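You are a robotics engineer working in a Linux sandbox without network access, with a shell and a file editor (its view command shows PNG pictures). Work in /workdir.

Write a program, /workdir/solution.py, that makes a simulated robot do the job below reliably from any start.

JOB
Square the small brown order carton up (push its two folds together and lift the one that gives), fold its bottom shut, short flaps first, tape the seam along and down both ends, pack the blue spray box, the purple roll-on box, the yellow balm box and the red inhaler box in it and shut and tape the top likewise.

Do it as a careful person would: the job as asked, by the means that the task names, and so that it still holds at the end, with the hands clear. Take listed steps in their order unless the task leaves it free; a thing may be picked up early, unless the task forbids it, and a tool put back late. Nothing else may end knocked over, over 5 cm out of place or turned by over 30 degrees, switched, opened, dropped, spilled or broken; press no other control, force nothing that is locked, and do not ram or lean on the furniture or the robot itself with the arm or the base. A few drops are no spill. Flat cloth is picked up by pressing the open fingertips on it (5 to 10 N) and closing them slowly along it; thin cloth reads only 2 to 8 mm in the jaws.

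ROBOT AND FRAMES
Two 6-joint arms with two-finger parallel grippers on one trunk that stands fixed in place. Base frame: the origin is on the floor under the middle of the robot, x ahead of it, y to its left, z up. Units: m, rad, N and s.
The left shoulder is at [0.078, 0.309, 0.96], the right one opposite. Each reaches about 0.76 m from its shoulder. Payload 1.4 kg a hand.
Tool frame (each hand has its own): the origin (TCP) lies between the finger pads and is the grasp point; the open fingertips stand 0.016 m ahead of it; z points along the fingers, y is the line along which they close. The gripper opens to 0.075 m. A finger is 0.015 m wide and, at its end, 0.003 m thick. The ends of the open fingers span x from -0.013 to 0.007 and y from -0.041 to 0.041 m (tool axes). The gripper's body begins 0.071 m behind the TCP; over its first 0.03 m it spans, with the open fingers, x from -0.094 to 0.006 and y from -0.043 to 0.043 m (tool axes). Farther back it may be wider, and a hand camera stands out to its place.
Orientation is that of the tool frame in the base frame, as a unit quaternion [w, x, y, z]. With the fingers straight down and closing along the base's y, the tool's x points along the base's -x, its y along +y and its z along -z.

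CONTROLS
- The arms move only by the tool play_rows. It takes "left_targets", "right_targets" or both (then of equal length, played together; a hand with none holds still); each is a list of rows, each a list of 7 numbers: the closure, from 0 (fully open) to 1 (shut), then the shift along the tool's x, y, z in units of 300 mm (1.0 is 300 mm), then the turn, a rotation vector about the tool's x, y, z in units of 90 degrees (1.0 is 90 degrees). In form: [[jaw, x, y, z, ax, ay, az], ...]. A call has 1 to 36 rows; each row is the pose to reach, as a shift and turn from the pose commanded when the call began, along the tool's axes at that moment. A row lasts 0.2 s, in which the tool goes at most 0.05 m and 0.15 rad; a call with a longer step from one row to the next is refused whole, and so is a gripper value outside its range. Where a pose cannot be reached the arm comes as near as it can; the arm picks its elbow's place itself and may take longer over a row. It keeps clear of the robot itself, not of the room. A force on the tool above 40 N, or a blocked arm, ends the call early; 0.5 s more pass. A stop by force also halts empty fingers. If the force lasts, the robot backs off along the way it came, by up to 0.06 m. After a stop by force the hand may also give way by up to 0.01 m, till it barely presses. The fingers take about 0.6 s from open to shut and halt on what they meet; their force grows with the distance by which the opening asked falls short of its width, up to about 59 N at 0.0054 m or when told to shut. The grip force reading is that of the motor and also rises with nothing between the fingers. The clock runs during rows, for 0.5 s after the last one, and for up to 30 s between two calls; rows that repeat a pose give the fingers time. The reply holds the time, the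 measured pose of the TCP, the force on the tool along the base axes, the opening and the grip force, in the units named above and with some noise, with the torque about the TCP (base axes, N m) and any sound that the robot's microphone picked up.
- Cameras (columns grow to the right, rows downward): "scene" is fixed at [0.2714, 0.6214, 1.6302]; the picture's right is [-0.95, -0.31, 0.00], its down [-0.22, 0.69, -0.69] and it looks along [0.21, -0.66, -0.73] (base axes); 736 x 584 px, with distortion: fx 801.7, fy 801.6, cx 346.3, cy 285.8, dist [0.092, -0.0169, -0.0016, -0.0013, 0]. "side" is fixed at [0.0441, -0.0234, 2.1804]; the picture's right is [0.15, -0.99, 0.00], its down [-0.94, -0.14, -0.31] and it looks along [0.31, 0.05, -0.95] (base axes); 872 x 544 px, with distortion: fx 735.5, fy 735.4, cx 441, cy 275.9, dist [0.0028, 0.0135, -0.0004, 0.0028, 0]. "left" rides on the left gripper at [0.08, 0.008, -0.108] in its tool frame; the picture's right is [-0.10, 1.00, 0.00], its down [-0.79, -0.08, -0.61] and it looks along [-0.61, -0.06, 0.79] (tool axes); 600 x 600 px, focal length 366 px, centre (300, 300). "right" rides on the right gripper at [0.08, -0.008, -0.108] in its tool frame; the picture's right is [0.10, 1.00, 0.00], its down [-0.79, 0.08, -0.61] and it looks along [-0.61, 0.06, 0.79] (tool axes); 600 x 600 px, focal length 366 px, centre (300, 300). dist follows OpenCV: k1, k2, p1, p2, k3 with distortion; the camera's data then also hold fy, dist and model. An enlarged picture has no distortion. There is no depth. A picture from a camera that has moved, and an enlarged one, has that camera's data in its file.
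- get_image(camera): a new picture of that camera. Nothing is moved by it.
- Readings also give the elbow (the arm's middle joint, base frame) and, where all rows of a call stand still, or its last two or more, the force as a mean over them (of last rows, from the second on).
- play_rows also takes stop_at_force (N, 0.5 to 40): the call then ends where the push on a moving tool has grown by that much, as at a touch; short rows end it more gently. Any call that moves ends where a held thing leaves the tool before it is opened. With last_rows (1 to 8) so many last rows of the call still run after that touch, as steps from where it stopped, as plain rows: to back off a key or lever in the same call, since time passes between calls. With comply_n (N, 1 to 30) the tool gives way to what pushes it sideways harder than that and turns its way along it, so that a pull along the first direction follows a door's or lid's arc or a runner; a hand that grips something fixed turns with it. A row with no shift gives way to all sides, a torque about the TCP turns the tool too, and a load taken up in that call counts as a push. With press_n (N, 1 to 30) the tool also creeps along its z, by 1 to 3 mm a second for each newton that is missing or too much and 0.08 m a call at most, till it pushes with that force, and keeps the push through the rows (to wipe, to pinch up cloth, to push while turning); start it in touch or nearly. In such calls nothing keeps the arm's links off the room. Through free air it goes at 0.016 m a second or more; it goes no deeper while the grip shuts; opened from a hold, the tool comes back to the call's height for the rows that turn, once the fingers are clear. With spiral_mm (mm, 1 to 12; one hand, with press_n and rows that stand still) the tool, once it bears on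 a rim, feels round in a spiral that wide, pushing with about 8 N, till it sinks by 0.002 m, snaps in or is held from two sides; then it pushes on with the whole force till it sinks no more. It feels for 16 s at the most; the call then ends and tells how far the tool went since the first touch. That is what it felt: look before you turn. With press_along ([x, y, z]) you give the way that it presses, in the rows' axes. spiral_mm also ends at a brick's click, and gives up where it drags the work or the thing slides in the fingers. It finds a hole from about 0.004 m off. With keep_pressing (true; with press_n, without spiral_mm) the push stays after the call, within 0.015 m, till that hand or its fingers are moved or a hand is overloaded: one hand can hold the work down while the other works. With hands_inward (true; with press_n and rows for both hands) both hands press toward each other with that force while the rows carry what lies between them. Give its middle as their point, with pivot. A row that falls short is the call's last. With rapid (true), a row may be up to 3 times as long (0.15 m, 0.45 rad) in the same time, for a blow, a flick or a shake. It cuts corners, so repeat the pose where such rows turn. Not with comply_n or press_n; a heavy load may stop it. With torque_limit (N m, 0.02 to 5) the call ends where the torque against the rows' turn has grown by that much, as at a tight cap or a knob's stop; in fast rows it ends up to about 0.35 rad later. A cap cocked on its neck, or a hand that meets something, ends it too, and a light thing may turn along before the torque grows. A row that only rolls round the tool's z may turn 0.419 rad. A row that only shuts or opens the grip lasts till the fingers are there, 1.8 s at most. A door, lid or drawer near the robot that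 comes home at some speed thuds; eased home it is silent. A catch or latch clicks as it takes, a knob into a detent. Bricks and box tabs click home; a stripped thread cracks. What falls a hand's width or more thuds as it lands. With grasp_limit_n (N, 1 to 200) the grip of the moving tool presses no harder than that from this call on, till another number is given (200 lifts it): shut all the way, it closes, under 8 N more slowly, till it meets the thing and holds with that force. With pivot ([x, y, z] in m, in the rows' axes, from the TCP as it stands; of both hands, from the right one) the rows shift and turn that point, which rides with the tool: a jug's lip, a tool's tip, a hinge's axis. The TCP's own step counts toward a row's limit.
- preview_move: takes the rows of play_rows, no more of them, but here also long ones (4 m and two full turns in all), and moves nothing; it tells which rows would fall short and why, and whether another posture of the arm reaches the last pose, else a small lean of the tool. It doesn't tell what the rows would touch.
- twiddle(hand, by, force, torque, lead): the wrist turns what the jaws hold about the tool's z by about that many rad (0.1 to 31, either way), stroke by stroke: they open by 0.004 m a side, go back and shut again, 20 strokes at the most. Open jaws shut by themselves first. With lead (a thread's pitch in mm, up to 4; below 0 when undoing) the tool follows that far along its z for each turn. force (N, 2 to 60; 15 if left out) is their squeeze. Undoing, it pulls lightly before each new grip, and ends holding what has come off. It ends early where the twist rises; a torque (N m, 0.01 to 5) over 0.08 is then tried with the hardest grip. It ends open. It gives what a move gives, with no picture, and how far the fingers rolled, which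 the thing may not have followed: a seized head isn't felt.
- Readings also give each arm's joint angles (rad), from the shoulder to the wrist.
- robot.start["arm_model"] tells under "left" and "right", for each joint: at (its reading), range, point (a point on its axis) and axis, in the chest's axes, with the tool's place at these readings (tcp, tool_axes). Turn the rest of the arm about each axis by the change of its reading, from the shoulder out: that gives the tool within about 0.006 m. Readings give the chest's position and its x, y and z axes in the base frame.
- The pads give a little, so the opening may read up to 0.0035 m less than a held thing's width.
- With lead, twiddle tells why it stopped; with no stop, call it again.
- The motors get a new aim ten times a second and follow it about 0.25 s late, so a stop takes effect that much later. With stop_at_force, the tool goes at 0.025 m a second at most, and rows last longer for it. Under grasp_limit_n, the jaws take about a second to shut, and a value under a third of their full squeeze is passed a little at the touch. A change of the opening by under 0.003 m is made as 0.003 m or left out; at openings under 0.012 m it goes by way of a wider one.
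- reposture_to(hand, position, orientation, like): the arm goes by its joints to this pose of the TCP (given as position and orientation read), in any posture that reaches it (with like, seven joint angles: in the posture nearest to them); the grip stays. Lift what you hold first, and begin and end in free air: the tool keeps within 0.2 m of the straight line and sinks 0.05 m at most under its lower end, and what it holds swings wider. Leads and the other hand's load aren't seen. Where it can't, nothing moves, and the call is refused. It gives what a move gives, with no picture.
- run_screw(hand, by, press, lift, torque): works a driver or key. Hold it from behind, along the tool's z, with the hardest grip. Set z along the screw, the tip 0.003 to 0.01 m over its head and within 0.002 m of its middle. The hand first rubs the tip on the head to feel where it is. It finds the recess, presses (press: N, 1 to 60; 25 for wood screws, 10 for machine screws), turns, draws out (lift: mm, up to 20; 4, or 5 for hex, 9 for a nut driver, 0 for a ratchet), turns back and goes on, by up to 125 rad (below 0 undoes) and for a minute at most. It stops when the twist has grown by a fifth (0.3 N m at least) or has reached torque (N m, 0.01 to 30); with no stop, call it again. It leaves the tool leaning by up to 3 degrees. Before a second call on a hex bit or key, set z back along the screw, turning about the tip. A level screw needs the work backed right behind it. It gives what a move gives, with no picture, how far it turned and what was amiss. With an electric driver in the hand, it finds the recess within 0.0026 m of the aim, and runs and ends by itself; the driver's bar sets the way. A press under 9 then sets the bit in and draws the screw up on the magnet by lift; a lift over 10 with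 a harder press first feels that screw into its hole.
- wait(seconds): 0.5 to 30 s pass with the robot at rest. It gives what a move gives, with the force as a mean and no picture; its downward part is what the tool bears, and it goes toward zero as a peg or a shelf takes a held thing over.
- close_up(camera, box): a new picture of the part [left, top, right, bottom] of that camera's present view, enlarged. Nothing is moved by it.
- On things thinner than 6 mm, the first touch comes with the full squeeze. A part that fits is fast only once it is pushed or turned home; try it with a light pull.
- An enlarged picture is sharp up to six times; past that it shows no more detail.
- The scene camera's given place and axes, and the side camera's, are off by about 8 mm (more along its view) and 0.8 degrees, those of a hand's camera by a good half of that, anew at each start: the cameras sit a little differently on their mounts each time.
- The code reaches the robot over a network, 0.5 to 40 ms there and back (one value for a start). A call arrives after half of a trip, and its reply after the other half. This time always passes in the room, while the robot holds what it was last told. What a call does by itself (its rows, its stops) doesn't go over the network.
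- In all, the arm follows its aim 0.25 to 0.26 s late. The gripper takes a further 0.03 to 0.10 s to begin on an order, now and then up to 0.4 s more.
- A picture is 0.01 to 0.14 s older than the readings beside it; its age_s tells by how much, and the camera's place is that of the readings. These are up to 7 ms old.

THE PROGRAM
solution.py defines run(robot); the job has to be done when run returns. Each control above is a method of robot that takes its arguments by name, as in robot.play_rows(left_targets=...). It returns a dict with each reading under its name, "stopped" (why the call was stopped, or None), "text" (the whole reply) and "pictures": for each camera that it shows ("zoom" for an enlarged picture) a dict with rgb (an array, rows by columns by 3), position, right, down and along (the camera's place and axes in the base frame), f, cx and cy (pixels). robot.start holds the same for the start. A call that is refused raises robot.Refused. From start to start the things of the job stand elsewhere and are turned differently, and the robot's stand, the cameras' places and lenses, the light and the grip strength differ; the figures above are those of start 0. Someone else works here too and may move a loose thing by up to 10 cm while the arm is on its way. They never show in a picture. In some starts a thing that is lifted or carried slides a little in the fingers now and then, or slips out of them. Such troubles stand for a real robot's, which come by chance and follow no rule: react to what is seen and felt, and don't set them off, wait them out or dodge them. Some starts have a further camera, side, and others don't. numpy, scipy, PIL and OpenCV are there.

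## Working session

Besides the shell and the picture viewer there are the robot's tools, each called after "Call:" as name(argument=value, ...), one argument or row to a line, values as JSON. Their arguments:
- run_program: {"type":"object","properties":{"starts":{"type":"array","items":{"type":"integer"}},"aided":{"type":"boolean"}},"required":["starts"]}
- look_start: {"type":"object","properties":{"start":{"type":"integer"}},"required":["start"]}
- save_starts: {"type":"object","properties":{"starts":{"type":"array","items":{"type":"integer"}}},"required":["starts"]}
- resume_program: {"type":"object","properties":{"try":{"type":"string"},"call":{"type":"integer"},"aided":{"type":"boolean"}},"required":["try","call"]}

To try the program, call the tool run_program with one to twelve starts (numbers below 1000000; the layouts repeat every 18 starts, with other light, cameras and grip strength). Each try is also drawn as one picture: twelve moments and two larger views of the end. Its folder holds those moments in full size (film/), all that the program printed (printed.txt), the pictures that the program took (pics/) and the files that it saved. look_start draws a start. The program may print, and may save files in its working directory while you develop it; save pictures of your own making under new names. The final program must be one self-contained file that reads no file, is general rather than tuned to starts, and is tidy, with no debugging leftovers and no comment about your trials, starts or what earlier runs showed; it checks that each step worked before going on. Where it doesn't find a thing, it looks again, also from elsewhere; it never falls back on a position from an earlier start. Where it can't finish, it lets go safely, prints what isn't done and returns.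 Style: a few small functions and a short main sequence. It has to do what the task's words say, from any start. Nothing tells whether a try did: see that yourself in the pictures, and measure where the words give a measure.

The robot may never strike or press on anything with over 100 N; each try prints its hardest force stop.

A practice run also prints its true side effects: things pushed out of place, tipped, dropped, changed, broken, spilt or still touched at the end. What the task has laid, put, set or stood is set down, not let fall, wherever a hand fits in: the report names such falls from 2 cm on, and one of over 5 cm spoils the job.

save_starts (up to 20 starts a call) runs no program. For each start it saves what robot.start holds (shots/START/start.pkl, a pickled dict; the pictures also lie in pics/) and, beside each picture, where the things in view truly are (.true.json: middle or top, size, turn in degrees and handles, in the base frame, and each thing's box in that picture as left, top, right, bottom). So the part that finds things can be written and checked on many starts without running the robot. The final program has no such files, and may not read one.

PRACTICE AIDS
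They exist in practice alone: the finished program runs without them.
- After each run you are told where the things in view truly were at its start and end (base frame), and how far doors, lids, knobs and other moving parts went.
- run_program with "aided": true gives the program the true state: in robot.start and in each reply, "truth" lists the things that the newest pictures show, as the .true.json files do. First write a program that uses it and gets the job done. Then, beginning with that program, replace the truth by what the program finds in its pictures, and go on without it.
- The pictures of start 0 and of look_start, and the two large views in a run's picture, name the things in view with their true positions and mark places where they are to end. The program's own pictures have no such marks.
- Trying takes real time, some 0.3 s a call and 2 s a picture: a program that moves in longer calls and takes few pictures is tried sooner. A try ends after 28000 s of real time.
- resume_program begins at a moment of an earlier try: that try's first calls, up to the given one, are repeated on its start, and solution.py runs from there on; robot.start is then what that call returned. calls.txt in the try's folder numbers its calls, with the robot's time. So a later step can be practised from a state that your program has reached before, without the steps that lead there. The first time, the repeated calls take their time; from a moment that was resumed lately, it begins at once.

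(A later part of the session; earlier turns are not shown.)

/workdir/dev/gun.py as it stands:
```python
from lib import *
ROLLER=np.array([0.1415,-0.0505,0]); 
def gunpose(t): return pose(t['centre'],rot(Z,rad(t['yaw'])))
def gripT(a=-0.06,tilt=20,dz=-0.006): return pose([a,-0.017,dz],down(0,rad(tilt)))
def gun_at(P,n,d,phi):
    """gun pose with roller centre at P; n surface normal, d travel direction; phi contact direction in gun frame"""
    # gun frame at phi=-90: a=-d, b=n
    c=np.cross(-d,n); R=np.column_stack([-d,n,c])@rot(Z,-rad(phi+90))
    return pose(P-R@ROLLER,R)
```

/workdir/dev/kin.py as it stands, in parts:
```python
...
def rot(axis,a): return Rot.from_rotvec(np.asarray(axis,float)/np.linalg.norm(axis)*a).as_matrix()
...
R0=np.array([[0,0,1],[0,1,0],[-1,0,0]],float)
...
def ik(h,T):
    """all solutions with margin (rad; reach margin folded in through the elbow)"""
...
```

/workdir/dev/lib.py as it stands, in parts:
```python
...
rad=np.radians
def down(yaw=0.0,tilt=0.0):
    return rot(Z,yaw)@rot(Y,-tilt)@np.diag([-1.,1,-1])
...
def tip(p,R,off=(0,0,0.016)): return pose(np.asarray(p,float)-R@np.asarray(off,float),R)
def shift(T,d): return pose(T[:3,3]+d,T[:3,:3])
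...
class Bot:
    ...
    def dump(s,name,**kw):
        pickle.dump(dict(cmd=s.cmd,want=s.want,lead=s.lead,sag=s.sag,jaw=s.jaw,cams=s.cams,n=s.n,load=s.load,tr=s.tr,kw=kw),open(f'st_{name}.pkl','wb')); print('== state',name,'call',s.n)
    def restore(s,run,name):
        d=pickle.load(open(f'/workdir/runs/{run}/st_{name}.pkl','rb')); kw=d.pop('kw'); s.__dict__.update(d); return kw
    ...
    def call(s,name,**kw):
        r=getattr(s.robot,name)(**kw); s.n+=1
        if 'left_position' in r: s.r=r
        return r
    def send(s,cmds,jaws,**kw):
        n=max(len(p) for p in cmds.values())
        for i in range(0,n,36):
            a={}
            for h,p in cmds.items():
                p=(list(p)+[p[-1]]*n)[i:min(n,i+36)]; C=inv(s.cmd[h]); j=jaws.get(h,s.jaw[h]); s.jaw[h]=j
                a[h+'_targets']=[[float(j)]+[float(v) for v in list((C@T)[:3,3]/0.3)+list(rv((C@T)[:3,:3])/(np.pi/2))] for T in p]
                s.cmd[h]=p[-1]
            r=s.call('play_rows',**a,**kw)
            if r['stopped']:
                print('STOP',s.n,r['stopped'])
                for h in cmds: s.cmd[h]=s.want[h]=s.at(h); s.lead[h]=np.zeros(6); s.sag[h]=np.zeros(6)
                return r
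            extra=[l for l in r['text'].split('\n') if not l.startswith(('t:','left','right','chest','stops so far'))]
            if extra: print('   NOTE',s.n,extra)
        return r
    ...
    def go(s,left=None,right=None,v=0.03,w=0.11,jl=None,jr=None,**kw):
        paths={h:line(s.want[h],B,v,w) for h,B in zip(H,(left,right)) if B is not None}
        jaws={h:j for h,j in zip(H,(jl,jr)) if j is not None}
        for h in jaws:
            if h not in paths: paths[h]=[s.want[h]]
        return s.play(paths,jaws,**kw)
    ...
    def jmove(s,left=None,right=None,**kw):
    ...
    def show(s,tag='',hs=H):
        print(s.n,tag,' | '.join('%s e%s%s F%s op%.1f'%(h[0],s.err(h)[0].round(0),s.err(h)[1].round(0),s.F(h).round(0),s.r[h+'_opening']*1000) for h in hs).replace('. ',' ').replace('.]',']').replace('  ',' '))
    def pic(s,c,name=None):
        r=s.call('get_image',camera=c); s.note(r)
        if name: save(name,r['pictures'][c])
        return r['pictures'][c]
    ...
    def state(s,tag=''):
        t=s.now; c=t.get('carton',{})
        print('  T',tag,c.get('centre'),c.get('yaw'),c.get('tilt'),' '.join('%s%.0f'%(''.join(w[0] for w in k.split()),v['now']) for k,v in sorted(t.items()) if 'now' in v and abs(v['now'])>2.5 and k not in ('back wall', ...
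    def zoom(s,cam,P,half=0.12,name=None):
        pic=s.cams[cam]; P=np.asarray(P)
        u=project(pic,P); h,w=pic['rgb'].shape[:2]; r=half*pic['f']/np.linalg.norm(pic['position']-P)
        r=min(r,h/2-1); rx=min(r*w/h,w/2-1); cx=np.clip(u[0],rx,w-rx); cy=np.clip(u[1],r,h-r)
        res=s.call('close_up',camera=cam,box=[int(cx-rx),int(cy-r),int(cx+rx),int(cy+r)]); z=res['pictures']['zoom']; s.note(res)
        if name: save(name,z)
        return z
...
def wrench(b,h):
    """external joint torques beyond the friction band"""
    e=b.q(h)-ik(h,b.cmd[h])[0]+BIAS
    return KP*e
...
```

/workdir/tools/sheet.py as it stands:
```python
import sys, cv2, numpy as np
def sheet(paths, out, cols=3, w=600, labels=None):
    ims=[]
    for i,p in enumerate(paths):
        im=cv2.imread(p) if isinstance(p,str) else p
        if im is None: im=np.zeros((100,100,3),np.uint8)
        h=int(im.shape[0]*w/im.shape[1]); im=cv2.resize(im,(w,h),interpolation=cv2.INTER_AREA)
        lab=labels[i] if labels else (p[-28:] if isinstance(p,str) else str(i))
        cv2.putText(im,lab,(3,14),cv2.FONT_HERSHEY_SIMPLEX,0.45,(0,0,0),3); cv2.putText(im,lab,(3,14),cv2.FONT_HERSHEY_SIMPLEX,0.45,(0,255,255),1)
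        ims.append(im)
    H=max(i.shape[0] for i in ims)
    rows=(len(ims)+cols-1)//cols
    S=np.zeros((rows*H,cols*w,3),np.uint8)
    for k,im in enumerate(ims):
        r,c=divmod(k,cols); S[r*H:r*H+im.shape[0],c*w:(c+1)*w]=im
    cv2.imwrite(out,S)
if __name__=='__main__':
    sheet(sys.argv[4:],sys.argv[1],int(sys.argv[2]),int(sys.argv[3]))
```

Call:
run_program(
  starts=[3],
  aided=true,
)

```text
start 3: the program ran to its end; ended at 11 s after 9 calls; force stops 0; side effects: order gun is still touched; picture: runs/020_start3/film.png
truly, at the start (base frame, m): small brown order carton middle [0.395, -0.147, 0.742], turned -108.0 degrees; blue spray box middle [0.285, 0.301, 0.757], turned 43.0 degrees; small brown order carton inside top [0.35, -0.133, 0.818], turned -108.0 degrees; purple roll-on box middle [0.448, 0.285, 0.757], turned -118.0 degrees; yellow balm box middle [0.401, 0.141, 0.757], turned 2.0 degrees; red inhaler box middle [0.385, 0.06, 0.781], turned 4.0 degrees; small brown order carton left bottom flap middle [0.319, -0.097, 0.748], turned to 0.0 degrees (shut 90.0, open 0.0); small brown order carton front bottom flap middle [0.308, -0.12, 0.742], turned to 0.0 degrees (shut 90.0, open 0.0); small brown order carton left wall middle [0.403, -0.124, 0.748], turned to 2.0 degrees (shut 90.0, open 0.0); small brown order carton back bottom flap middle [0.262, -0.262, 0.751], turned to 0.0 degrees (shut 90.0, open 0.0); small brown order carton right bottom flap middle [0.258, -0.287, 0.744], turned to -0.0 degrees (shut 90.0, open 0.0); small brown order carton back wall middle [0.349, -0.29, 0.751], turned to 178.0 degrees (shut 90.0, open 0.0); small brown order carton left top flap middle [0.486, -0.15, 0.748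], turned to 0.0 degrees (shut 90.0, open 0.0); small brown order carton front top flap middle [0.482, -0.175, 0.742], turned to 0.0 degrees (shut 90.0, open 0.0); small brown order carton right wall middle [0.342, -0.314, 0.744], turned to 2.0 degrees (shut 90.0, open 0.0); carton leaflet middle [0.638, 0.12, 0.873], turned -90.0 degrees
truly, at the end (base frame, m): small brown order carton middle [0.395, -0.147, 0.742], turned -108.0 degrees; blue spray box middle [0.285, 0.301, 0.757], turned 43.0 degrees; small brown order carton inside top [0.35, -0.133, 0.818], turned -108.0 degrees; purple roll-on box middle [0.448, 0.285, 0.757], turned -118.0 degrees; yellow balm box middle [0.401, 0.141, 0.757], turned 2.0 degrees; red inhaler box middle [0.385, 0.06, 0.781], turned 4.0 degrees; red tape gun middle [0.434, -0.505, 0.806], turned 14.0 degrees; small brown order carton right top flap middle [0.425, -0.341, 0.744], turned to -0.0 degrees (shut 90.0, open 0.0); small brown order carton back top flap middle [0.436, -0.318, 0.751], turned to 0.0 degrees (shut 90.0, open 0.0); small brown order carton right wall middle [0.342, -0.314, 0.744], turned to 2.0 degrees (shut 90.0, open 0.0); small brown order carton back wall middle [0.349, -0.29, 0.751], turned to 178.0 degrees (shut 90.0, open 0.0); small brown order carton right bottom flap middle [0.258, -0.287, 0.744], turned to -0.0 degrees (shut 90.0, open 0.0); small brown order carton back bottom flap middle [0.262, -0.262, 0.751], turned to 0.0 degrees (shut 90.0, open 0.0); small brown order carton left bottom flap middle [0.319, -0.097, 0.748], turned to 0.0 degrees (shut 90.0, open 0.0); small brown order carton front bottom flap middle [0.308, -0.12, 0.742], turned to 0.0 degrees (shut 90.0, open 0.0);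 small brown order carton left wall middle [0.403, -0.124, 0.748], turned to 2.0 degrees (shut 90.0, open 0.0)
truly, parts that move: small brown order carton left bottom flap turns from 90 (shut) to 0 (open) degrees: 0 at the start, 0 to 0 on the way, 0 at the end; small brown order carton front bottom flap turns from 90 (shut) to 0 (open) degrees: 0 at the start, 0 to 0 on the way, 0 at the end; small brown order carton left wall turns from 90 (shut) to 0 (open) degrees: 2 at the start, 2 to 2 on the way, 2 at the end; small brown order carton back bottom flap turns from 90 (shut) to 0 (open) degrees: 0 at the start, 0 to 0 on the way, 0 at the end; small brown order carton right bottom flap turns from 90 (shut) to 0 (open) degrees: -0 at the start, -0 to -0 on the way, -0 at the end; small brown order carton back wall turns from 90 (shut) to 0 (open) degrees: 178 at the start, 178 to 178 on the way, 178 at the end; small brown order carton left top flap turns from 90 (shut) to 0 (open) degrees: 0 at the start, 0 to 0 on the way, 0 at the end; small brown order carton front top flap turns from 90 (shut) to 0 (open) degrees: 0 at the start, 0 to 0 on the way, 0 at the end
3 at r e[-2 -2 2][ 0 0 -0] F[-0 -1 3] op75.1
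  gun {'name': 'red tape gun', 'centre': [0.449, -0.521, 0.769], 'size': [0.307, 0.125, 0.058], 'yaw': 10.0, 'tilt': 0, 'foot_top_z': [0.74, 0.798], 'handles': [[0.36, -0.554, 0.769]]}
5 grip r e[ 1 -4 2][-1 -1 -0] F[ 2 -2 3] op21.8
6 lift r e[-10  4 -16][ 2 3 -0] F[ 0 -0 -7] op21.8
  gun {'name': 'red tape gun', 'centre': [0.435, -0.506, 0.827], 'size': [0.307, 0.125, 0.058], 'yaw': 14.0, 'tilt': 4, 'foot_top_z': [0.787, 0.867], 'handles': [[0.349, -0.546, 0.831]]}
  gun {'name': 'red tape gun', 'centre': [0.435, -0.506, 0.827], 'size': [0.307, 0.125, 0.058], 'yaw': 14.0, 'tilt': 4, 'foot_top_z': [0.786, 0.868], 'handles': [[0.349, -0.546, 0.831]]}
[0.0408 4.4627 2.0729 0.0025 0.1844 0.0806] [-0.13, 0.22, -0.08]
9 lower r e[-12  5 -9][ 1 2 -0] F[-0 -2 -1] op21.8
[-0.0392 -0.5474 -0.1198  0.3529  0.1944  0.0606] [-0.06, 0.27, -0.04]
== state held call 9
```

```bash
cd /workdir; cat > solution.py <<'E'
import sys; sys.path.insert(0,'/workdir/dev')
from gun import *
def gs(b):
    t=b.now.get('red tape gun'); print('  gun',t and (t['centre'],t['yaw'],t['tilt'],t['foot_top_z']),[ (k,v) for k,v in b.now.items() if 'tape' in k and 'gun' not in k])
def run(robot):
    b=Bot(robot); b.restore('020_start3','held'); g=gripT()
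    b.load['right']=(4.0,(inv(g)@[0.02,0,-0.005,1])[:3])
    d=rot(Z,rad(-8))@-X; P=np.array([0.45,-0.24,0.7525+0.012])
    T=lambda s,h,phi=-45: gun_at(P+s*d+h*Z,Z,d,phi)@g
    b.go(right=shift(b.want['right'],0.14*Z))
    b.jmove(right=T(0,0.09)); b.go(right=T(0,0.04)); b.show('above',['right']); b.pic('side','a'); gs(b); b.pic('right','b')
    for h in (0.02,0.0,-0.02,-0.04):
        b.go(right=T(0,h),v=0.005); b.show(h,['right']); b.pic('side'); gs(b)
    b.zoom('side',P,0.08,'c')
    b.dump('pressed')
    for s in (0.03,0.06,0.09,0.12):
        b.go(right=T(s,-0.04),v=0.006); b.show(s,['right']); b.pic('side'); gs(b); b.state()
    b.zoom('side',P+0.05*d,0.1,'d'); b.pic('right','e')
    b.dump('dragged')
E
```

```text
(no output)
```

Call:
resume_program(
  try="020_start3",
  call=9,
  aided=true,
)

```text
start 3: the program ran to its end; ended at 29 s after 24 calls; force stops 0; side effects: order gun is still touched; picture: runs/021_start3/film.png
truly, at the start (base frame, m): small brown order carton middle [0.395, -0.147, 0.742], turned -108.0 degrees; blue spray box middle [0.285, 0.301, 0.757], turned 43.0 degrees; small brown order carton inside top [0.35, -0.133, 0.818], turned -108.0 degrees; purple roll-on box middle [0.448, 0.285, 0.757], turned -118.0 degrees; yellow balm box middle [0.401, 0.141, 0.757], turned 2.0 degrees; red inhaler box middle [0.385, 0.06, 0.781], turned 4.0 degrees; small brown order carton left bottom flap middle [0.319, -0.097, 0.748], turned to 0.0 degrees (shut 90.0, open 0.0); small brown order carton front bottom flap middle [0.308, -0.12, 0.742], turned to 0.0 degrees (shut 90.0, open 0.0); small brown order carton left wall middle [0.403, -0.124, 0.748], turned to 2.0 degrees (shut 90.0, open 0.0); small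 brown order carton back bottom flap middle [0.262, -0.262, 0.751], turned to 0.0 degrees (shut 90.0, open 0.0); small brown order carton right bottom flap middle [0.258, -0.287, 0.744], turned to -0.0 degrees (shut 90.0, open 0.0); small brown order carton back wall middle [0.349, -0.29, 0.751], turned to 178.0 degrees (shut 90.0, open 0.0); small brown order carton left top flap middle [0.486, -0.15, 0.748], turned to 0.0 degrees (shut 90.0, open 0.0); small brown order carton front top flap middle [0.482, -0.175, 0.742], turned to 0.0 degrees (shut 90.0, open 0.0); small brown order carton right wall middle [0.342, -0.314, 0.744], turned to 2.0 degrees (shut 90.0, open 0.0); carton leaflet middle [0.638, 0.12, 0.873], turned -90.0 degrees
truly, at the end (base frame, m): small brown order carton middle [0.395, -0.147, 0.742], turned -108.0 degrees; blue spray box middle [0.285, 0.301, 0.757], turned 43.0 degrees; small brown order carton inside top [0.35, -0.133, 0.818], turned -108.0 degrees; purple roll-on box middle [0.448, 0.285, 0.757], turned -118.0 degrees; yellow balm box middle [0.401, 0.141, 0.757], turned 2.0 degrees; red inhaler box middle [0.385, 0.06, 0.781], turned 4.0 degrees; red tape gun middle [0.307, -0.215, 0.886], turned -5.0 degrees; small brown order carton back bottom flap middle [0.262, -0.262, 0.751], turned to 0.0 degrees (shut 90.0, open 0.0); small brown order carton right bottom flap middle [0.258, -0.287, 0.744], turned to -0.0 degrees (shut 90.0, open 0.0); small brown order carton front bottom flap middle [0.308, -0.12, 0.742], turned to 0.0 degrees (shut 90.0, open 0.0); small brown order carton left bottom flap middle [0.319, -0.097, 0.748], turned to 0.0 degrees (shut 90.0, open 0.0); small brown order carton back wall middle [0.349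, -0.29, 0.751], turned to 178.0 degrees (shut 90.0, open 0.0); small brown order carton right wall middle [0.342, -0.314, 0.744], turned to 2.0 degrees (shut 90.0, open 0.0); small brown order carton left wall middle [0.403, -0.124, 0.748], turned to 2.0 degrees (shut 90.0, open 0.0); small brown order carton back top flap middle [0.436, -0.318, 0.751], turned to 0.5 degrees (shut 90.0, open 0.0); small brown order carton right top flap middle [0.425, -0.341, 0.744], turned to -0.1 degrees (shut 90.0, open 0.0)
truly, parts that move: small brown order carton left bottom flap turns from 90 (shut) to 0 (open) degrees: 0 at the start, 0 to 0 on the way, 0 at the end; small brown order carton front bottom flap turns from 90 (shut) to 0 (open) degrees: 0 at the start, 0 to 0 on the way, 0 at the end; small brown order carton left wall turns from 90 (shut) to 0 (open) degrees: 2 at the start, 2 to 2 on the way, 2 at the end; small brown order carton back bottom flap turns from 90 (shut) to 0 (open) degrees: 0 at the start, 0 to 0 on the way, 0 at the end; small brown order carton right bottom flap turns from 90 (shut) to 0 (open) degrees: -0 at the start, -0 to -0 on the way, -0 at the end; small brown order carton back wall turns from 90 (shut) to 0 (open) degrees: 178 at the start, 178 to 178 on the way, 178 at the end; small brown order carton left top flap turns from 90 (shut) to 0 (open) degrees: 0 at the start, 0 to 0 on the way, 0 at the end; small brown order carton front top flap turns from 90 (shut) to 0 (open) degrees: 0 at the start, 0 to 0 on the way, 0 at the end
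12 above r e[-3 1 -4][ 1 3 -0] F[-1 -2 -2] op21.8
  gun ([0.386, -0.229, 0.938], -8.0, 90, [0.785, 1.091]) []
15 0.02 r e[ 0 1 -1][-0 1 -0] F[-1 -2 -1] op21.8
  gun ([0.39, -0.23, 0.922], -8.0, 90, [0.772, 1.073]) []
17 0.0 r e[-0 0 -1][ 0 2 -0] F[-0 -1 -2] op21.8
  gun ([0.389, -0.23, 0.902], -8.0, 90, [0.751, 1.054]) []
19 -0.02 r e[ 2 -0 7][ 1 -2 0] F[-0 -1 2] op21.8
  gun ([0.392, -0.229, 0.894], -6.0, 91, [0.747, 1.042]) []
21 -0.04 r e[ 3 -1 16][ 2 -6 1] F[-0 -2 4] op21.8
  gun ([0.396, -0.228, 0.888], -4.0, 93, [0.746, 1.029]) []
== state pressed call 23
24 0.03 r e[ 4 -1 13][ 1 -7 1] F[ 3 -1 -4] op21.8
  gun ([0.367, -0.222, 0.887], -4.0, 92, [0.747, 1.027]) []
  T  [0.395, -0.147, 0.742] -108.0 0 
26 0.06 r e[ 4 -1 11][ 1 -7 1] F[ 3 -2 -4] op21.8
  gun ([0.338, -0.219, 0.887], -5.0, 92, [0.747, 1.026]) []
  T  [0.395, -0.147, 0.742] -108.0 0 
28 0.09 r e[ 7 -2 10][ 1 -7 -0] F[ 3 -1 -4] op21.8
  gun ([0.311, -0.215, 0.886], -5.0, 92, [0.747, 1.025]) []
  T  [0.395, -0.147, 0.742] -108.0 0 
30 0.12 r e[33 -5 9][ 1 -7 -0] F[ 2 -2 -4] op21.8
  gun ([0.307, -0.215, 0.886], -5.0, 92, [0.747, 1.025]) []
  T  [0.395, -0.147, 0.742] -108.0 0 
== state dragged call 33
```

```bash
cd /workdir; python3 tools/sheet.py v/a.png 3 620 runs/021_start3/my_[a-e].png runs/021_start3/film/11*.png; cat runs/021_start3/calls.txt | tail -5
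```

```text
29 28.2 s get_image
30 29.2 s play_rows
31 29.2 s get_image
32 29.2 s close_up
33 29.3 s get_image
```

View /workdir/v/a.png

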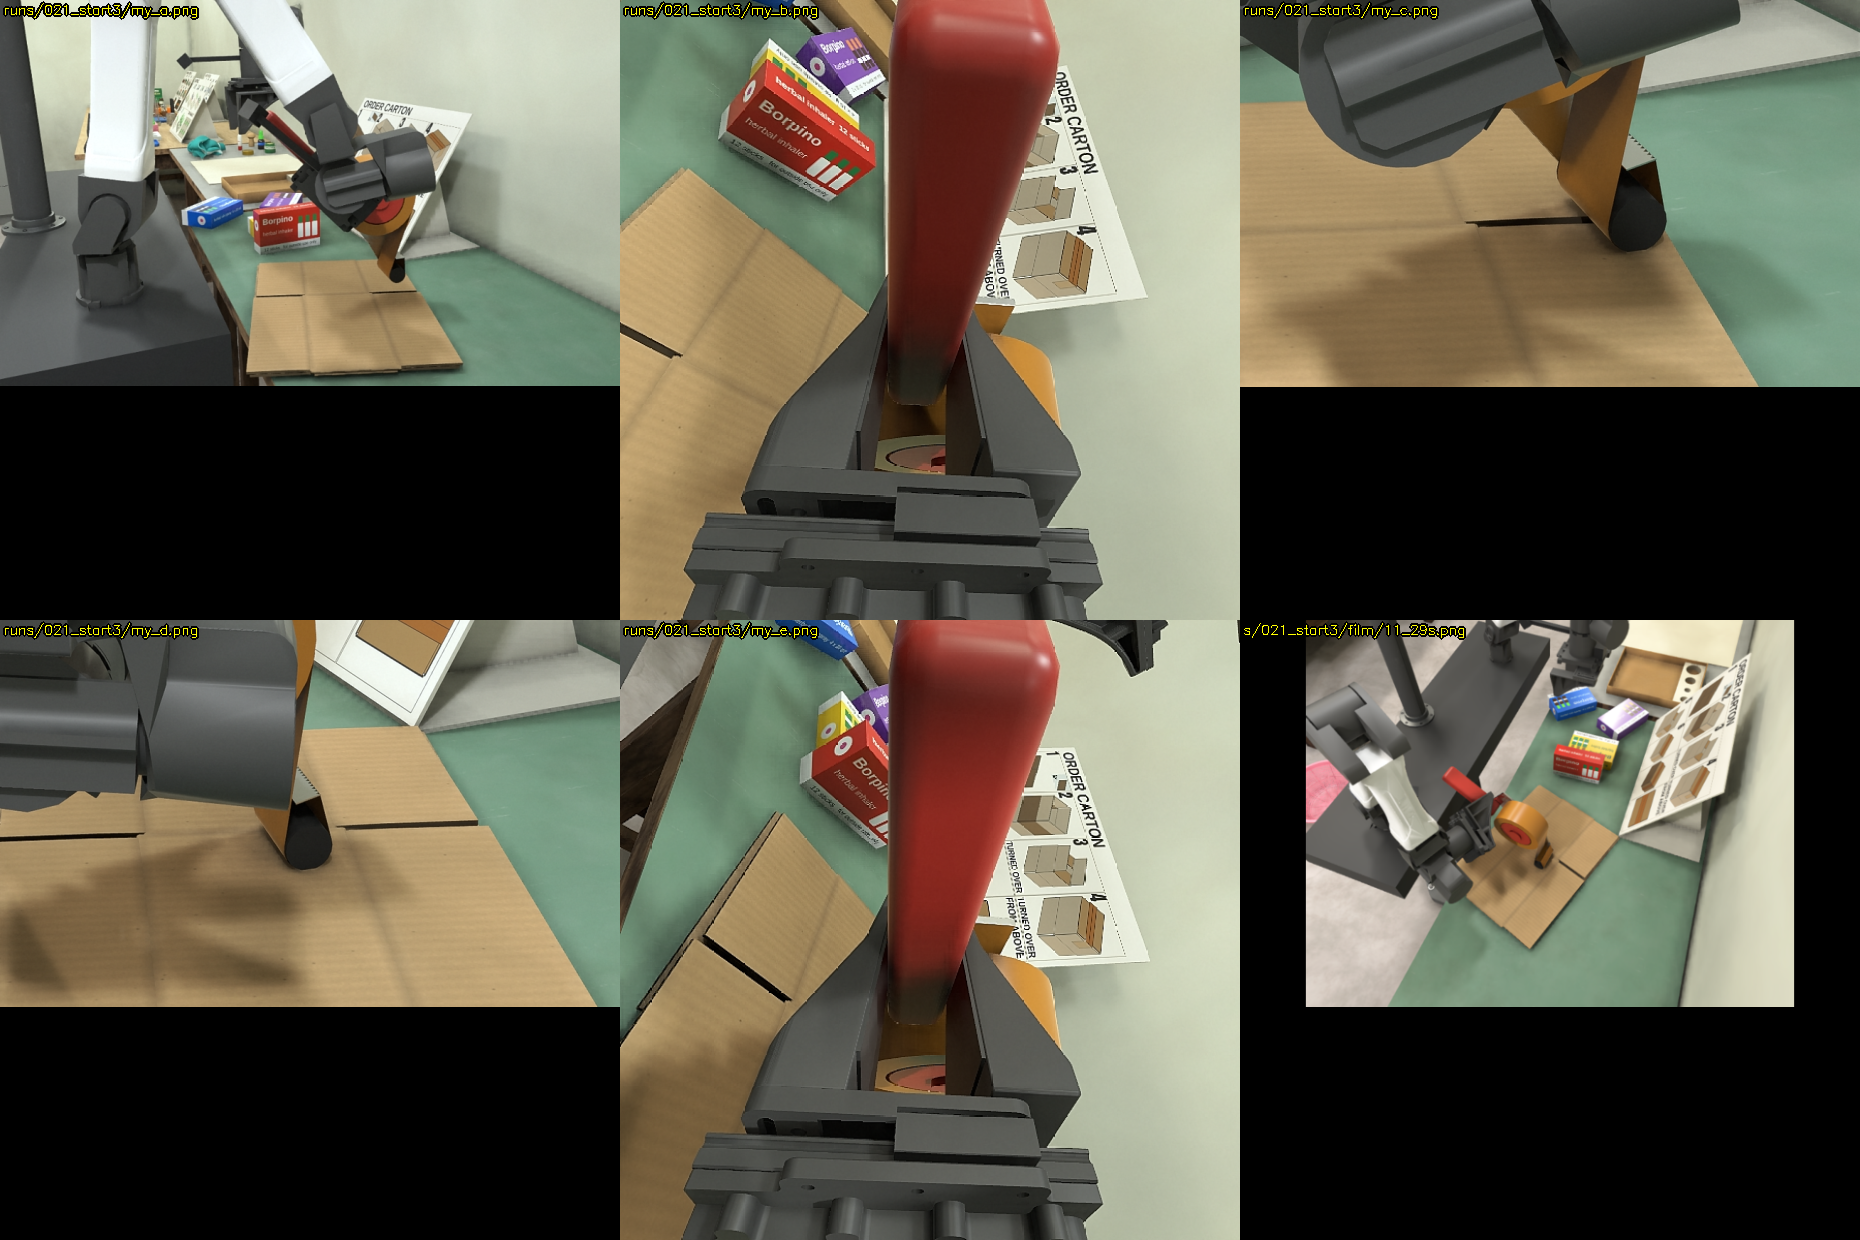

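```bash
cd /workdir; python3 - <<'E'
s=open('dev/lib.py').read()
s=s.replace("""extra=[l for l in r['text'].split('\\n') if not l.startswith(('t:','left','right','chest','stops so far'))]""","""extra=[l for l in r['text'].split('\\n') if not l.startswith(('t:','left_','right_','chest','stops so far'))]""")
open('dev/lib.py','w').write(s)
E
cat > solution.py <<'E'
import sys; sys.path.insert(0,'/workdir/dev')
from gun import *
def gs(b):
    t=b.now.get('red tape gun'); print('  gun',t and (t['centre'],t['yaw'],t['tilt'],t['foot_top_z']),[ (k,v) for k,v in b.now.items() if 'tape' in k and 'gun' not in k])
def run(robot):
    b=Bot(robot); b.restore('021_start3','pressed'); g=gripT()
    d=rot(Z,rad(-8))@-X; P=np.array([0.45,-0.24,0.7525+0.012])
    T=lambda s,h,phi=-45: gun_at(P+s*d+h*Z,Z,d,phi)@g
    b.go(right=T(0,-0.03,-15),v=0.005,w=0.03); b.show('press',['right']); print(wrench(b,'right'))
    b.go(right=T(0,-0.06,-5),v=0.005,w=0.03); b.show('press',['right']); print(wrench(b,'right')); print(b.call('wait',seconds=3)['text'])
    b.zoom('side',P,0.12,'a'); gs(b)
    b.go(right=T(0.05,-0.06,-5),v=0.005); b.show('drag',['right']); b.zoom('side',P,0.12,'b'); gs(b)
    b.go(right=T(0.05,0.03,-5),v=0.005); b.show('up',['right']); b.zoom('side',P,0.12,'c'); gs(b)
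E
```

```text
(no output)
```

Call:
resume_program(
  try="021_start3",
  call=23,
  aided=true,
)

```text
start 3: the program ran to its end; ended at 41 s after 8 calls; force stops 0; side effects: order gun is still touched; picture: runs/022_start3/film.png
truly, at the start (base frame, m): small brown order carton middle [0.395, -0.147, 0.742], turned -108.0 degrees; blue spray box middle [0.285, 0.301, 0.757], turned 43.0 degrees; small brown order carton inside top [0.35, -0.133, 0.818], turned -108.0 degrees; purple roll-on box middle [0.448, 0.285, 0.757], turned -118.0 degrees; yellow balm box middle [0.401, 0.141, 0.757], turned 2.0 degrees; red inhaler box middle [0.385, 0.06, 0.781], turned 4.0 degrees; small brown order carton left bottom flap middle [0.319, -0.097, 0.748], turned to 0.0 degrees (shut 90.0, open 0.0); small brown order carton front bottom flap middle [0.308, -0.12, 0.742], turned to 0.0 degrees (shut 90.0, open 0.0); small brown order carton left wall middle [0.403, -0.124, 0.748], turned to 2.0 degrees (shut 90.0, open 0.0); small brown order carton back bottom flap middle [0.262, -0.262, 0.751], turned to 0.0 degrees (shut 90.0, open 0.0); small brown order carton right bottom flap middle [0.258, -0.287, 0.744], turned to -0.0 degrees (shut 90.0, open 0.0); small brown order carton back wall middle [0.349, -0.29, 0.751], turned to 178.0 degrees (shut 90.0, open 0.0); small brown order carton left top flap middle [0.486, -0.15, 0.748], turned to 0.0 degrees (shut 90.0, open 0.0); small brown order carton front top flap middle [0.482, -0.175, 0.742], turned to 0.0 degrees (shut 90.0, open 0.0); small brown order carton right wall middle [0.342, -0.314, 0.744], turned to 2.0 degrees (shut 90.0, open 0.0); carton leaflet middle [0.638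, 0.12, 0.873], turned -90.0 degrees
truly, at the end (base frame, m): small brown order carton middle [0.395, -0.147, 0.742], turned -108.0 degrees; blue spray box middle [0.285, 0.301, 0.757], turned 43.0 degrees; small brown order carton inside top [0.35, -0.133, 0.818], turned -108.0 degrees; purple roll-on box middle [0.448, 0.285, 0.757], turned -118.0 degrees; yellow balm box middle [0.401, 0.141, 0.757], turned 2.0 degrees; red inhaler box middle [0.385, 0.06, 0.781], turned 4.0 degrees; red tape gun middle [0.446, -0.236, 0.944], turned 5.0 degrees; small brown order carton back top flap middle [0.436, -0.318, 0.751], turned to 0.5 degrees (shut 90.0, open 0.0); small brown order carton back wall middle [0.349, -0.29, 0.751], turned to 178.0 degrees (shut 90.0, open 0.0); small brown order carton front top flap middle [0.482, -0.175, 0.742], turned to 0.0 degrees (shut 90.0, open 0.0); small brown order carton left top flap middle [0.486, -0.15, 0.748], turned to 0.3 degrees (shut 90.0, open 0.0); small brown order carton left wall middle [0.403, -0.123, 0.748], turned to 2.0 degrees (shut 90.0, open 0.0); small brown order carton right top flap middle [0.425, -0.341, 0.744], turned to -0.1 degrees (shut 90.0, open 0.0); small brown order carton right wall middle [0.342, -0.314, 0.744], turned to 2.0 degrees (shut 90.0, open 0.0); small brown order carton back bottom flap middle [0.262, -0.262, 0.751], turned to 0.0 degrees (shut 90.0, open 0.0); small brown order carton left bottom flap middle [0.319, -0.097, 0.748], turned to 0.0 degrees (shut 90.0, open 0.0)
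truly, parts that move: small brown order carton left bottom flap turns from 90 (shut) to 0 (open) degrees: 0 at the start, 0 to 0 on the way, 0 at the end; small brown order carton front bottom flap turns from 90 (shut) to 0 (open) degrees: 0 at the start, 0 to 0 on the way, -0 at the end; small brown order carton left wall turns from 90 (shut) to 0 (open) degrees: 2 at the start, 2 to 2 on the way, 2 at the end; small brown order carton back bottom flap turns from 90 (shut) to 0 (open) degrees: 0 at the start, 0 to 0 on the way, 0 at the end; small brown order carton right bottom flap turns from 90 (shut) to 0 (open) degrees: -0 at the start, -0 to -0 on the way, -0 at the end; small brown order carton back wall turns from 90 (shut) to 0 (open) degrees: 178 at the start, 178 to 178 on the way, 178 at the end; small brown order carton left top flap turns from 90 (shut) to 0 (open) degrees: 0 at the start, 0 to 0.4 on the way, 0.3 at the end; small brown order carton front top flap turns from 90 (shut) to 0 (open) degrees: 0 at the start, 0 to 0.3 on the way, 0 at the end
   NOTE 24 ["right joints allow a turn about the tool's z of: [0.873, -3.316]"]
24 press r e[ 7 -2 20][ 3 -5 -0] F[-4 4 2] op21.8
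[-0.627  -1.4235  0.5913 -0.3148 -0.173  -0.2045]
   NOTE 25 ["right joints allow a turn about the tool's z of: [0.873, -3.316]"]
25 press r e[13 -6 51][ 6 -6 -2] F[-6 2 9] op21.8
[-1.1814 -4.6982 -0.4715 -0.0028 -0.8752 -0.0313]
t: 34.5
left_position: [0.3087, 0.1255, 0.9832]
left_orientation: [0.001, 0.007, 1.0, -0.004]
left_contact_force: [0.1, 0.2, 0.0]
left_mean force: [-0.01, 0.05, 0.12]
left_ft_torque: [-0.02, -0.03, 0.03]
left_opening: 0.0751
left_gripper_force: 0.1
left_joint angles: [0.538, 0.26, 0.0, 1.517, 1.36, 1.566, 0.524]
left_elbow: [0.1351, 0.255, 1.2149]
right_position: [0.4803, -0.2425, 0.959]
right_orientation: [-0.346, 0.569, 0.532, 0.523]
right_contact_force: [-4.4, 3.4, 8.2]
right_mean force: [-4.65, 2.84, 8.73]
right_ft_torque: [-0.4, 0.0, -0.02]
right_opening: 0.0218
right_gripper_force: 60.3
right_joint angles: [-0.279, 0.754, 0.0, 1.588, 1.002, 0.22, 1.196]
right_elbow: [0.2529, -0.3549, 1.1518]
chest position: [0.0, 0.0001, 0.9601]
chest axes: [[1.0, 0.0, 0.0001], [0.0, 1.0, 0.0], [-0.0001, 0.0, 1.0]]
  gun ([0.514, -0.246, 0.913], 25.0, 99, [0.747, 1.079]) []
   NOTE 28 ["right joints allow a turn about the tool's z of: [0.873, -3.316]"]
28 drag r e[16 -4 50][ 7 -9 -2] F[ 4 -3 6] op21.8
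  gun ([0.469, -0.234, 0.914], 23.0, 100, [0.746, 1.081]) []
   NOTE 30 ["right joints allow a turn about the tool's z of: [0.873, -3.316]"]
30 up r e[ 0 -1 -1][ 1 -0 -0] F[-0 1 -9] op21.8
  gun ([0.446, -0.236, 0.944], 5.0, 92, [0.783, 1.106]) []
```

```bash
cd /workdir; python3 tools/sheet.py v/a.png 3 620 runs/022_start3/my_[a-e].png
```

```text
(no output)
```

View /workdir/v/a.png

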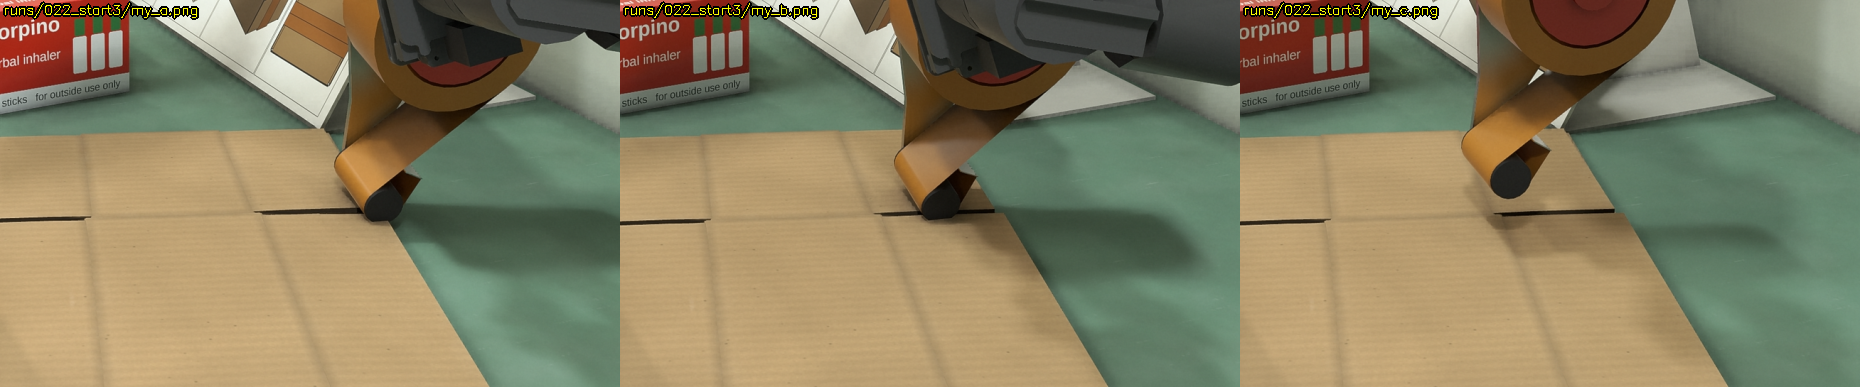

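```bash
cd /workdir; python3 - <<'E'
s=open('dev/lib.py').read()
s=s.replace("'chest','stops so far'","'chest','stops so far','left joints allow','right joints allow'")
open('dev/lib.py','w').write(s)
E
cat > /tmp/t.py <<'E'
import sys; sys.path.insert(0,'/workdir/dev')
from gun import *
for yaw in (-10,-18):
  d=rot(Z,rad(yaw))@-X
  for P in ([0.41,-0.126,0.765],[0.35,-0.11,0.765],[0.41,-0.126,0.72],[0.41,-0.126,0.82]):
    print(yaw,P,[float(round(ik('right',gun_at(np.array(P),Z,d,phi)@gripT())[1],2)) for phi in (-80,-60,-45,-30,0,30)])
E
python3 /tmp/t.py
```

```text
-10 [0.41, -0.126, 0.765] [-1.36, -0.56, 0.07, 0.01, -0.02, 0.05]
-10 [0.35, -0.11, 0.765] [-2.77, -1.46, -0.13, -0.1, -0.15, -0.07]
-10 [0.41, -0.126, 0.72] [-1.32, -0.83, -0.03, 0.01, -0.02, 0.05]
-10 [0.41, -0.126, 0.82] [-1.33, -0.07, 0.07, 0.01, -0.02, 0.05]
-18 [0.41, -0.126, 0.765] [-1.34, -0.72, -0.07, -0.18, -0.3, -0.31]
-18 [0.35, -0.11, 0.765] [-1.55, -1.37, -0.16, -0.27, -0.4, -0.41]
-18 [0.41, -0.126, 0.72] [-1.31, -0.95, -0.28, -0.18, -0.3, -0.31]
-18 [0.41, -0.126, 0.82] [-1.3, -0.09, -0.07, -0.18, -0.3, -0.31]
```

```bash
cd /workdir; cat > solution.py <<'E'
import sys; sys.path.insert(0,'/workdir/dev')
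from gun import *
def gs(b):
    t=b.now.get('red tape gun'); print('  gun',t and (t['centre'],t['yaw'],t['tilt'],t['foot_top_z']),[ (k,v) for k,v in b.now.items() if 'tape' in k and 'gun' not in k])
def run(robot):
    b=Bot(robot); b.restore('021_start3','pressed'); g=gripT()
    d=rot(Z,rad(-8))@-X; P=np.array([0.45,-0.24,0.7525+0.012])
    T=lambda s,h,phi=-45: gun_at(P+s*d+h*Z,Z,d,phi)@g
    b.go(right=T(0,0.03)); P=np.array([0.425,-0.135,0.762]); d=rot(Z,rad(-6))@-X
    b.go(right=T(0,0.03,-40)); b.go(right=T(0,-0.05,-40),v=0.005); b.show('press',['right']); print(wrench(b,'right')); b.call('wait',seconds=3)
    b.zoom('side',P,0.12,'a'); gs(b)
    b.go(right=T(0.05,-0.05,-40),v=0.003); b.show('drag',['right']); b.zoom('side',P,0.12,'b'); gs(b)
    b.go(right=T(0.05,0.03,-40),v=0.005); b.show('up',['right']); b.zoom('side',P,0.12,'c'); gs(b)
E
```

```text
(no output)
```

Call:
resume_program(
  try="021_start3",
  call=23,
  aided=true,
)

```text
start 3: the program ran to its end; ended at 42 s after 9 calls; force stops 0; side effects: order gun is still touched; picture: runs/023_start3/film.png
truly, at the start (base frame, m): small brown order carton middle [0.395, -0.147, 0.742], turned -108.0 degrees; blue spray box middle [0.285, 0.301, 0.757], turned 43.0 degrees; small brown order carton inside top [0.35, -0.133, 0.818], turned -108.0 degrees; purple roll-on box middle [0.448, 0.285, 0.757], turned -118.0 degrees; yellow balm box middle [0.401, 0.141, 0.757], turned 2.0 degrees; red inhaler box middle [0.385, 0.06, 0.781], turned 4.0 degrees; small brown order carton left bottom flap middle [0.319, -0.097, 0.748], turned to 0.0 degrees (shut 90.0, open 0.0); small brown order carton front bottom flap middle [0.308, -0.12, 0.742], turned to 0.0 degrees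 (shut 90.0, open 0.0); small brown order carton left wall middle [0.403, -0.124, 0.748], turned to 2.0 degrees (shut 90.0, open 0.0); small brown order carton back bottom flap middle [0.262, -0.262, 0.751], turned to 0.0 degrees (shut 90.0, open 0.0); small brown order carton right bottom flap middle [0.258, -0.287, 0.744], turned to -0.0 degrees (shut 90.0, open 0.0); small brown order carton back wall middle [0.349, -0.29, 0.751], turned to 178.0 degrees (shut 90.0, open 0.0); small brown order carton left top flap middle [0.486, -0.15, 0.748], turned to 0.0 degrees (shut 90.0, open 0.0); small brown order carton front top flap middle [0.482, -0.175, 0.742], turned to 0.0 degrees (shut 90.0, open 0.0); small brown order carton right wall middle [0.342, -0.314, 0.744], turned to 2.0 degrees (shut 90.0, open 0.0); carton leaflet middle [0.638, 0.12, 0.873], turned -90.0 degrees
truly, at the end (base frame, m): small brown order carton middle [0.395, -0.147, 0.742], turned -108.0 degrees; blue spray box middle [0.285, 0.301, 0.757], turned 43.0 degrees; small brown order carton inside top [0.35, -0.133, 0.818], turned -108.0 degrees; purple roll-on box middle [0.448, 0.285, 0.757], turned -118.0 degrees; yellow balm box middle [0.401, 0.141, 0.757], turned 2.0 degrees; red inhaler box middle [0.385, 0.06, 0.781], turned 4.0 degrees; red tape gun middle [0.327, -0.123, 0.932], turned -6.0 degrees; small brown order carton left bottom flap middle [0.319, -0.097, 0.748], turned to 0.0 degrees (shut 90.0, open 0.0); small brown order carton front bottom flap middle [0.308, -0.12, 0.742], turned to 0.0 degrees (shut 90.0, open 0.0); small brown order carton left wall middle [0.403, -0.124, 0.748], turned to 2.0 degrees (shut 90.0, open 0.0); small brown order carton back bottom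 flap middle [0.262, -0.262, 0.751], turned to 0.0 degrees (shut 90.0, open 0.0); small brown order carton right bottom flap middle [0.258, -0.287, 0.744], turned to -0.0 degrees (shut 90.0, open 0.0); small brown order carton back wall middle [0.349, -0.29, 0.751], turned to 178.0 degrees (shut 90.0, open 0.0); small brown order carton left top flap middle [0.486, -0.15, 0.748], turned to 0.3 degrees (shut 90.0, open 0.0); small brown order carton right wall middle [0.342, -0.314, 0.744], turned to 2.0 degrees (shut 90.0, open 0.0); small brown order carton front top flap middle [0.482, -0.175, 0.742], turned to 0.0 degrees (shut 90.0, open 0.0)
truly, parts that move: small brown order carton left bottom flap turns from 90 (shut) to 0 (open) degrees: 0 at the start, 0 to 0 on the way, 0 at the end; small brown order carton front bottom flap turns from 90 (shut) to 0 (open) degrees: 0 at the start, 0 to 0 on the way, 0 at the end; small brown order carton left wall turns from 90 (shut) to 0 (open) degrees: 2 at the start, 2 to 2 on the way, 2 at the end; small brown order carton back bottom flap turns from 90 (shut) to 0 (open) degrees: 0 at the start, 0 to 0 on the way, 0 at the end; small brown order carton right bottom flap turns from 90 (shut) to 0 (open) degrees: -0 at the start, -0 to -0 on the way, -0 at the end; small brown order carton back wall turns from 90 (shut) to 0 (open) degrees: 178 at the start, 178 to 178 on the way, 178 at the end; small brown order carton left top flap turns from 90 (shut) to 0 (open) degrees: 0 at the start, 0 to 0.4 on the way, 0.3 at the end; small brown order carton front top flap turns from 90 (shut) to 0 (open) degrees: 0 at the start, 0 to 0 on the way, 0 at the end
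26 press r e[ 4 3 22][ 1 -11  2] F[-3 -1 6] op21.8
[-0.0459 -2.4393 -0.0373 -0.5855 -0.0673 -0.3079]
  gun ([0.386, -0.123, 0.885], -2.0, 90, [0.745, 1.026]) []
29 drag r e[ 4 1 19][ 0 -13  2] F[ 1 -2 4] op21.8
  gun ([0.338, -0.12, 0.884], -2.0, 90, [0.745, 1.022]) []
31 up r e[ 1 -0 2][ 0 -1 0] F[-0 -2 -7] op21.8
  gun ([0.327, -0.123, 0.932], -6.0, 89, [0.776, 1.088]) []
```

```bash
cd /workdir; python3 tools/sheet.py v/a.png 3 620 runs/023_start3/my_[a-e].png
```

```text
(no output)
```

View /workdir/v/a.png

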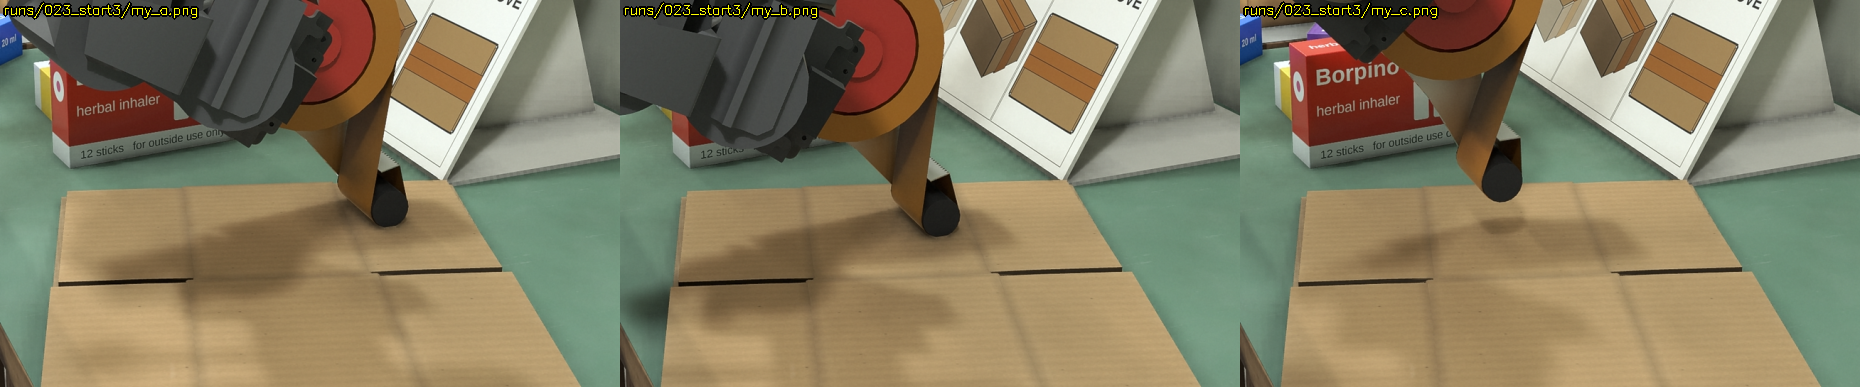

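```bash
cd /workdir
cat > solution.py <<'E'
import sys; sys.path.insert(0,'/workdir/dev')
from lib import *
def run(robot):
    b=Bot(robot); k=b.restore('010_start3','touched'); L0,R0,A,u,w=[k[n] for n in 'L0 R0 A u w'.split()]
    b.restore('017_start3','x')
    A=np.array([0.438,-0.043,0.7435]); a=rad(-108)
    def P(th,r=0.11): return A+0.2*u+r*(np.cos(rad(th))*u+np.sin(rad(th))*Z)
    def V(th,t,out=0.005):
        return tip(P(th,0.122)+out*(np.sin(rad(th))*u-np.cos(rad(th))*Z),rot(w,rad(t))@down(a+np.pi/2))
    b.go(left=[shift(b.want['left'],0.02*Z-0.03*u),shift(b.want['left'],0.18*Z-0.12*u)]); b.pic('side'); b.state()
    for th,t in ((120,0),(130,10),(140,15),(150,15)):
        b.go(right=V(th,t),v=0.005); b.show(th,['right']); b.pic('side'); b.state()
    b.dump('x')
    for i in range(2): b.call('wait',seconds=30)
    b.pic('side'); b.state()
    b.go(right=[V(th,10) for th in (140,130,120,110,100,90,80,70)],v=0.01); b.go(right=V(70,10,0.05)); b.pic('side'); b.state()
    b.call('wait',seconds=10); b.pic('side'); b.state()
    b.dump('y')
E
```

```text
(no output)
```

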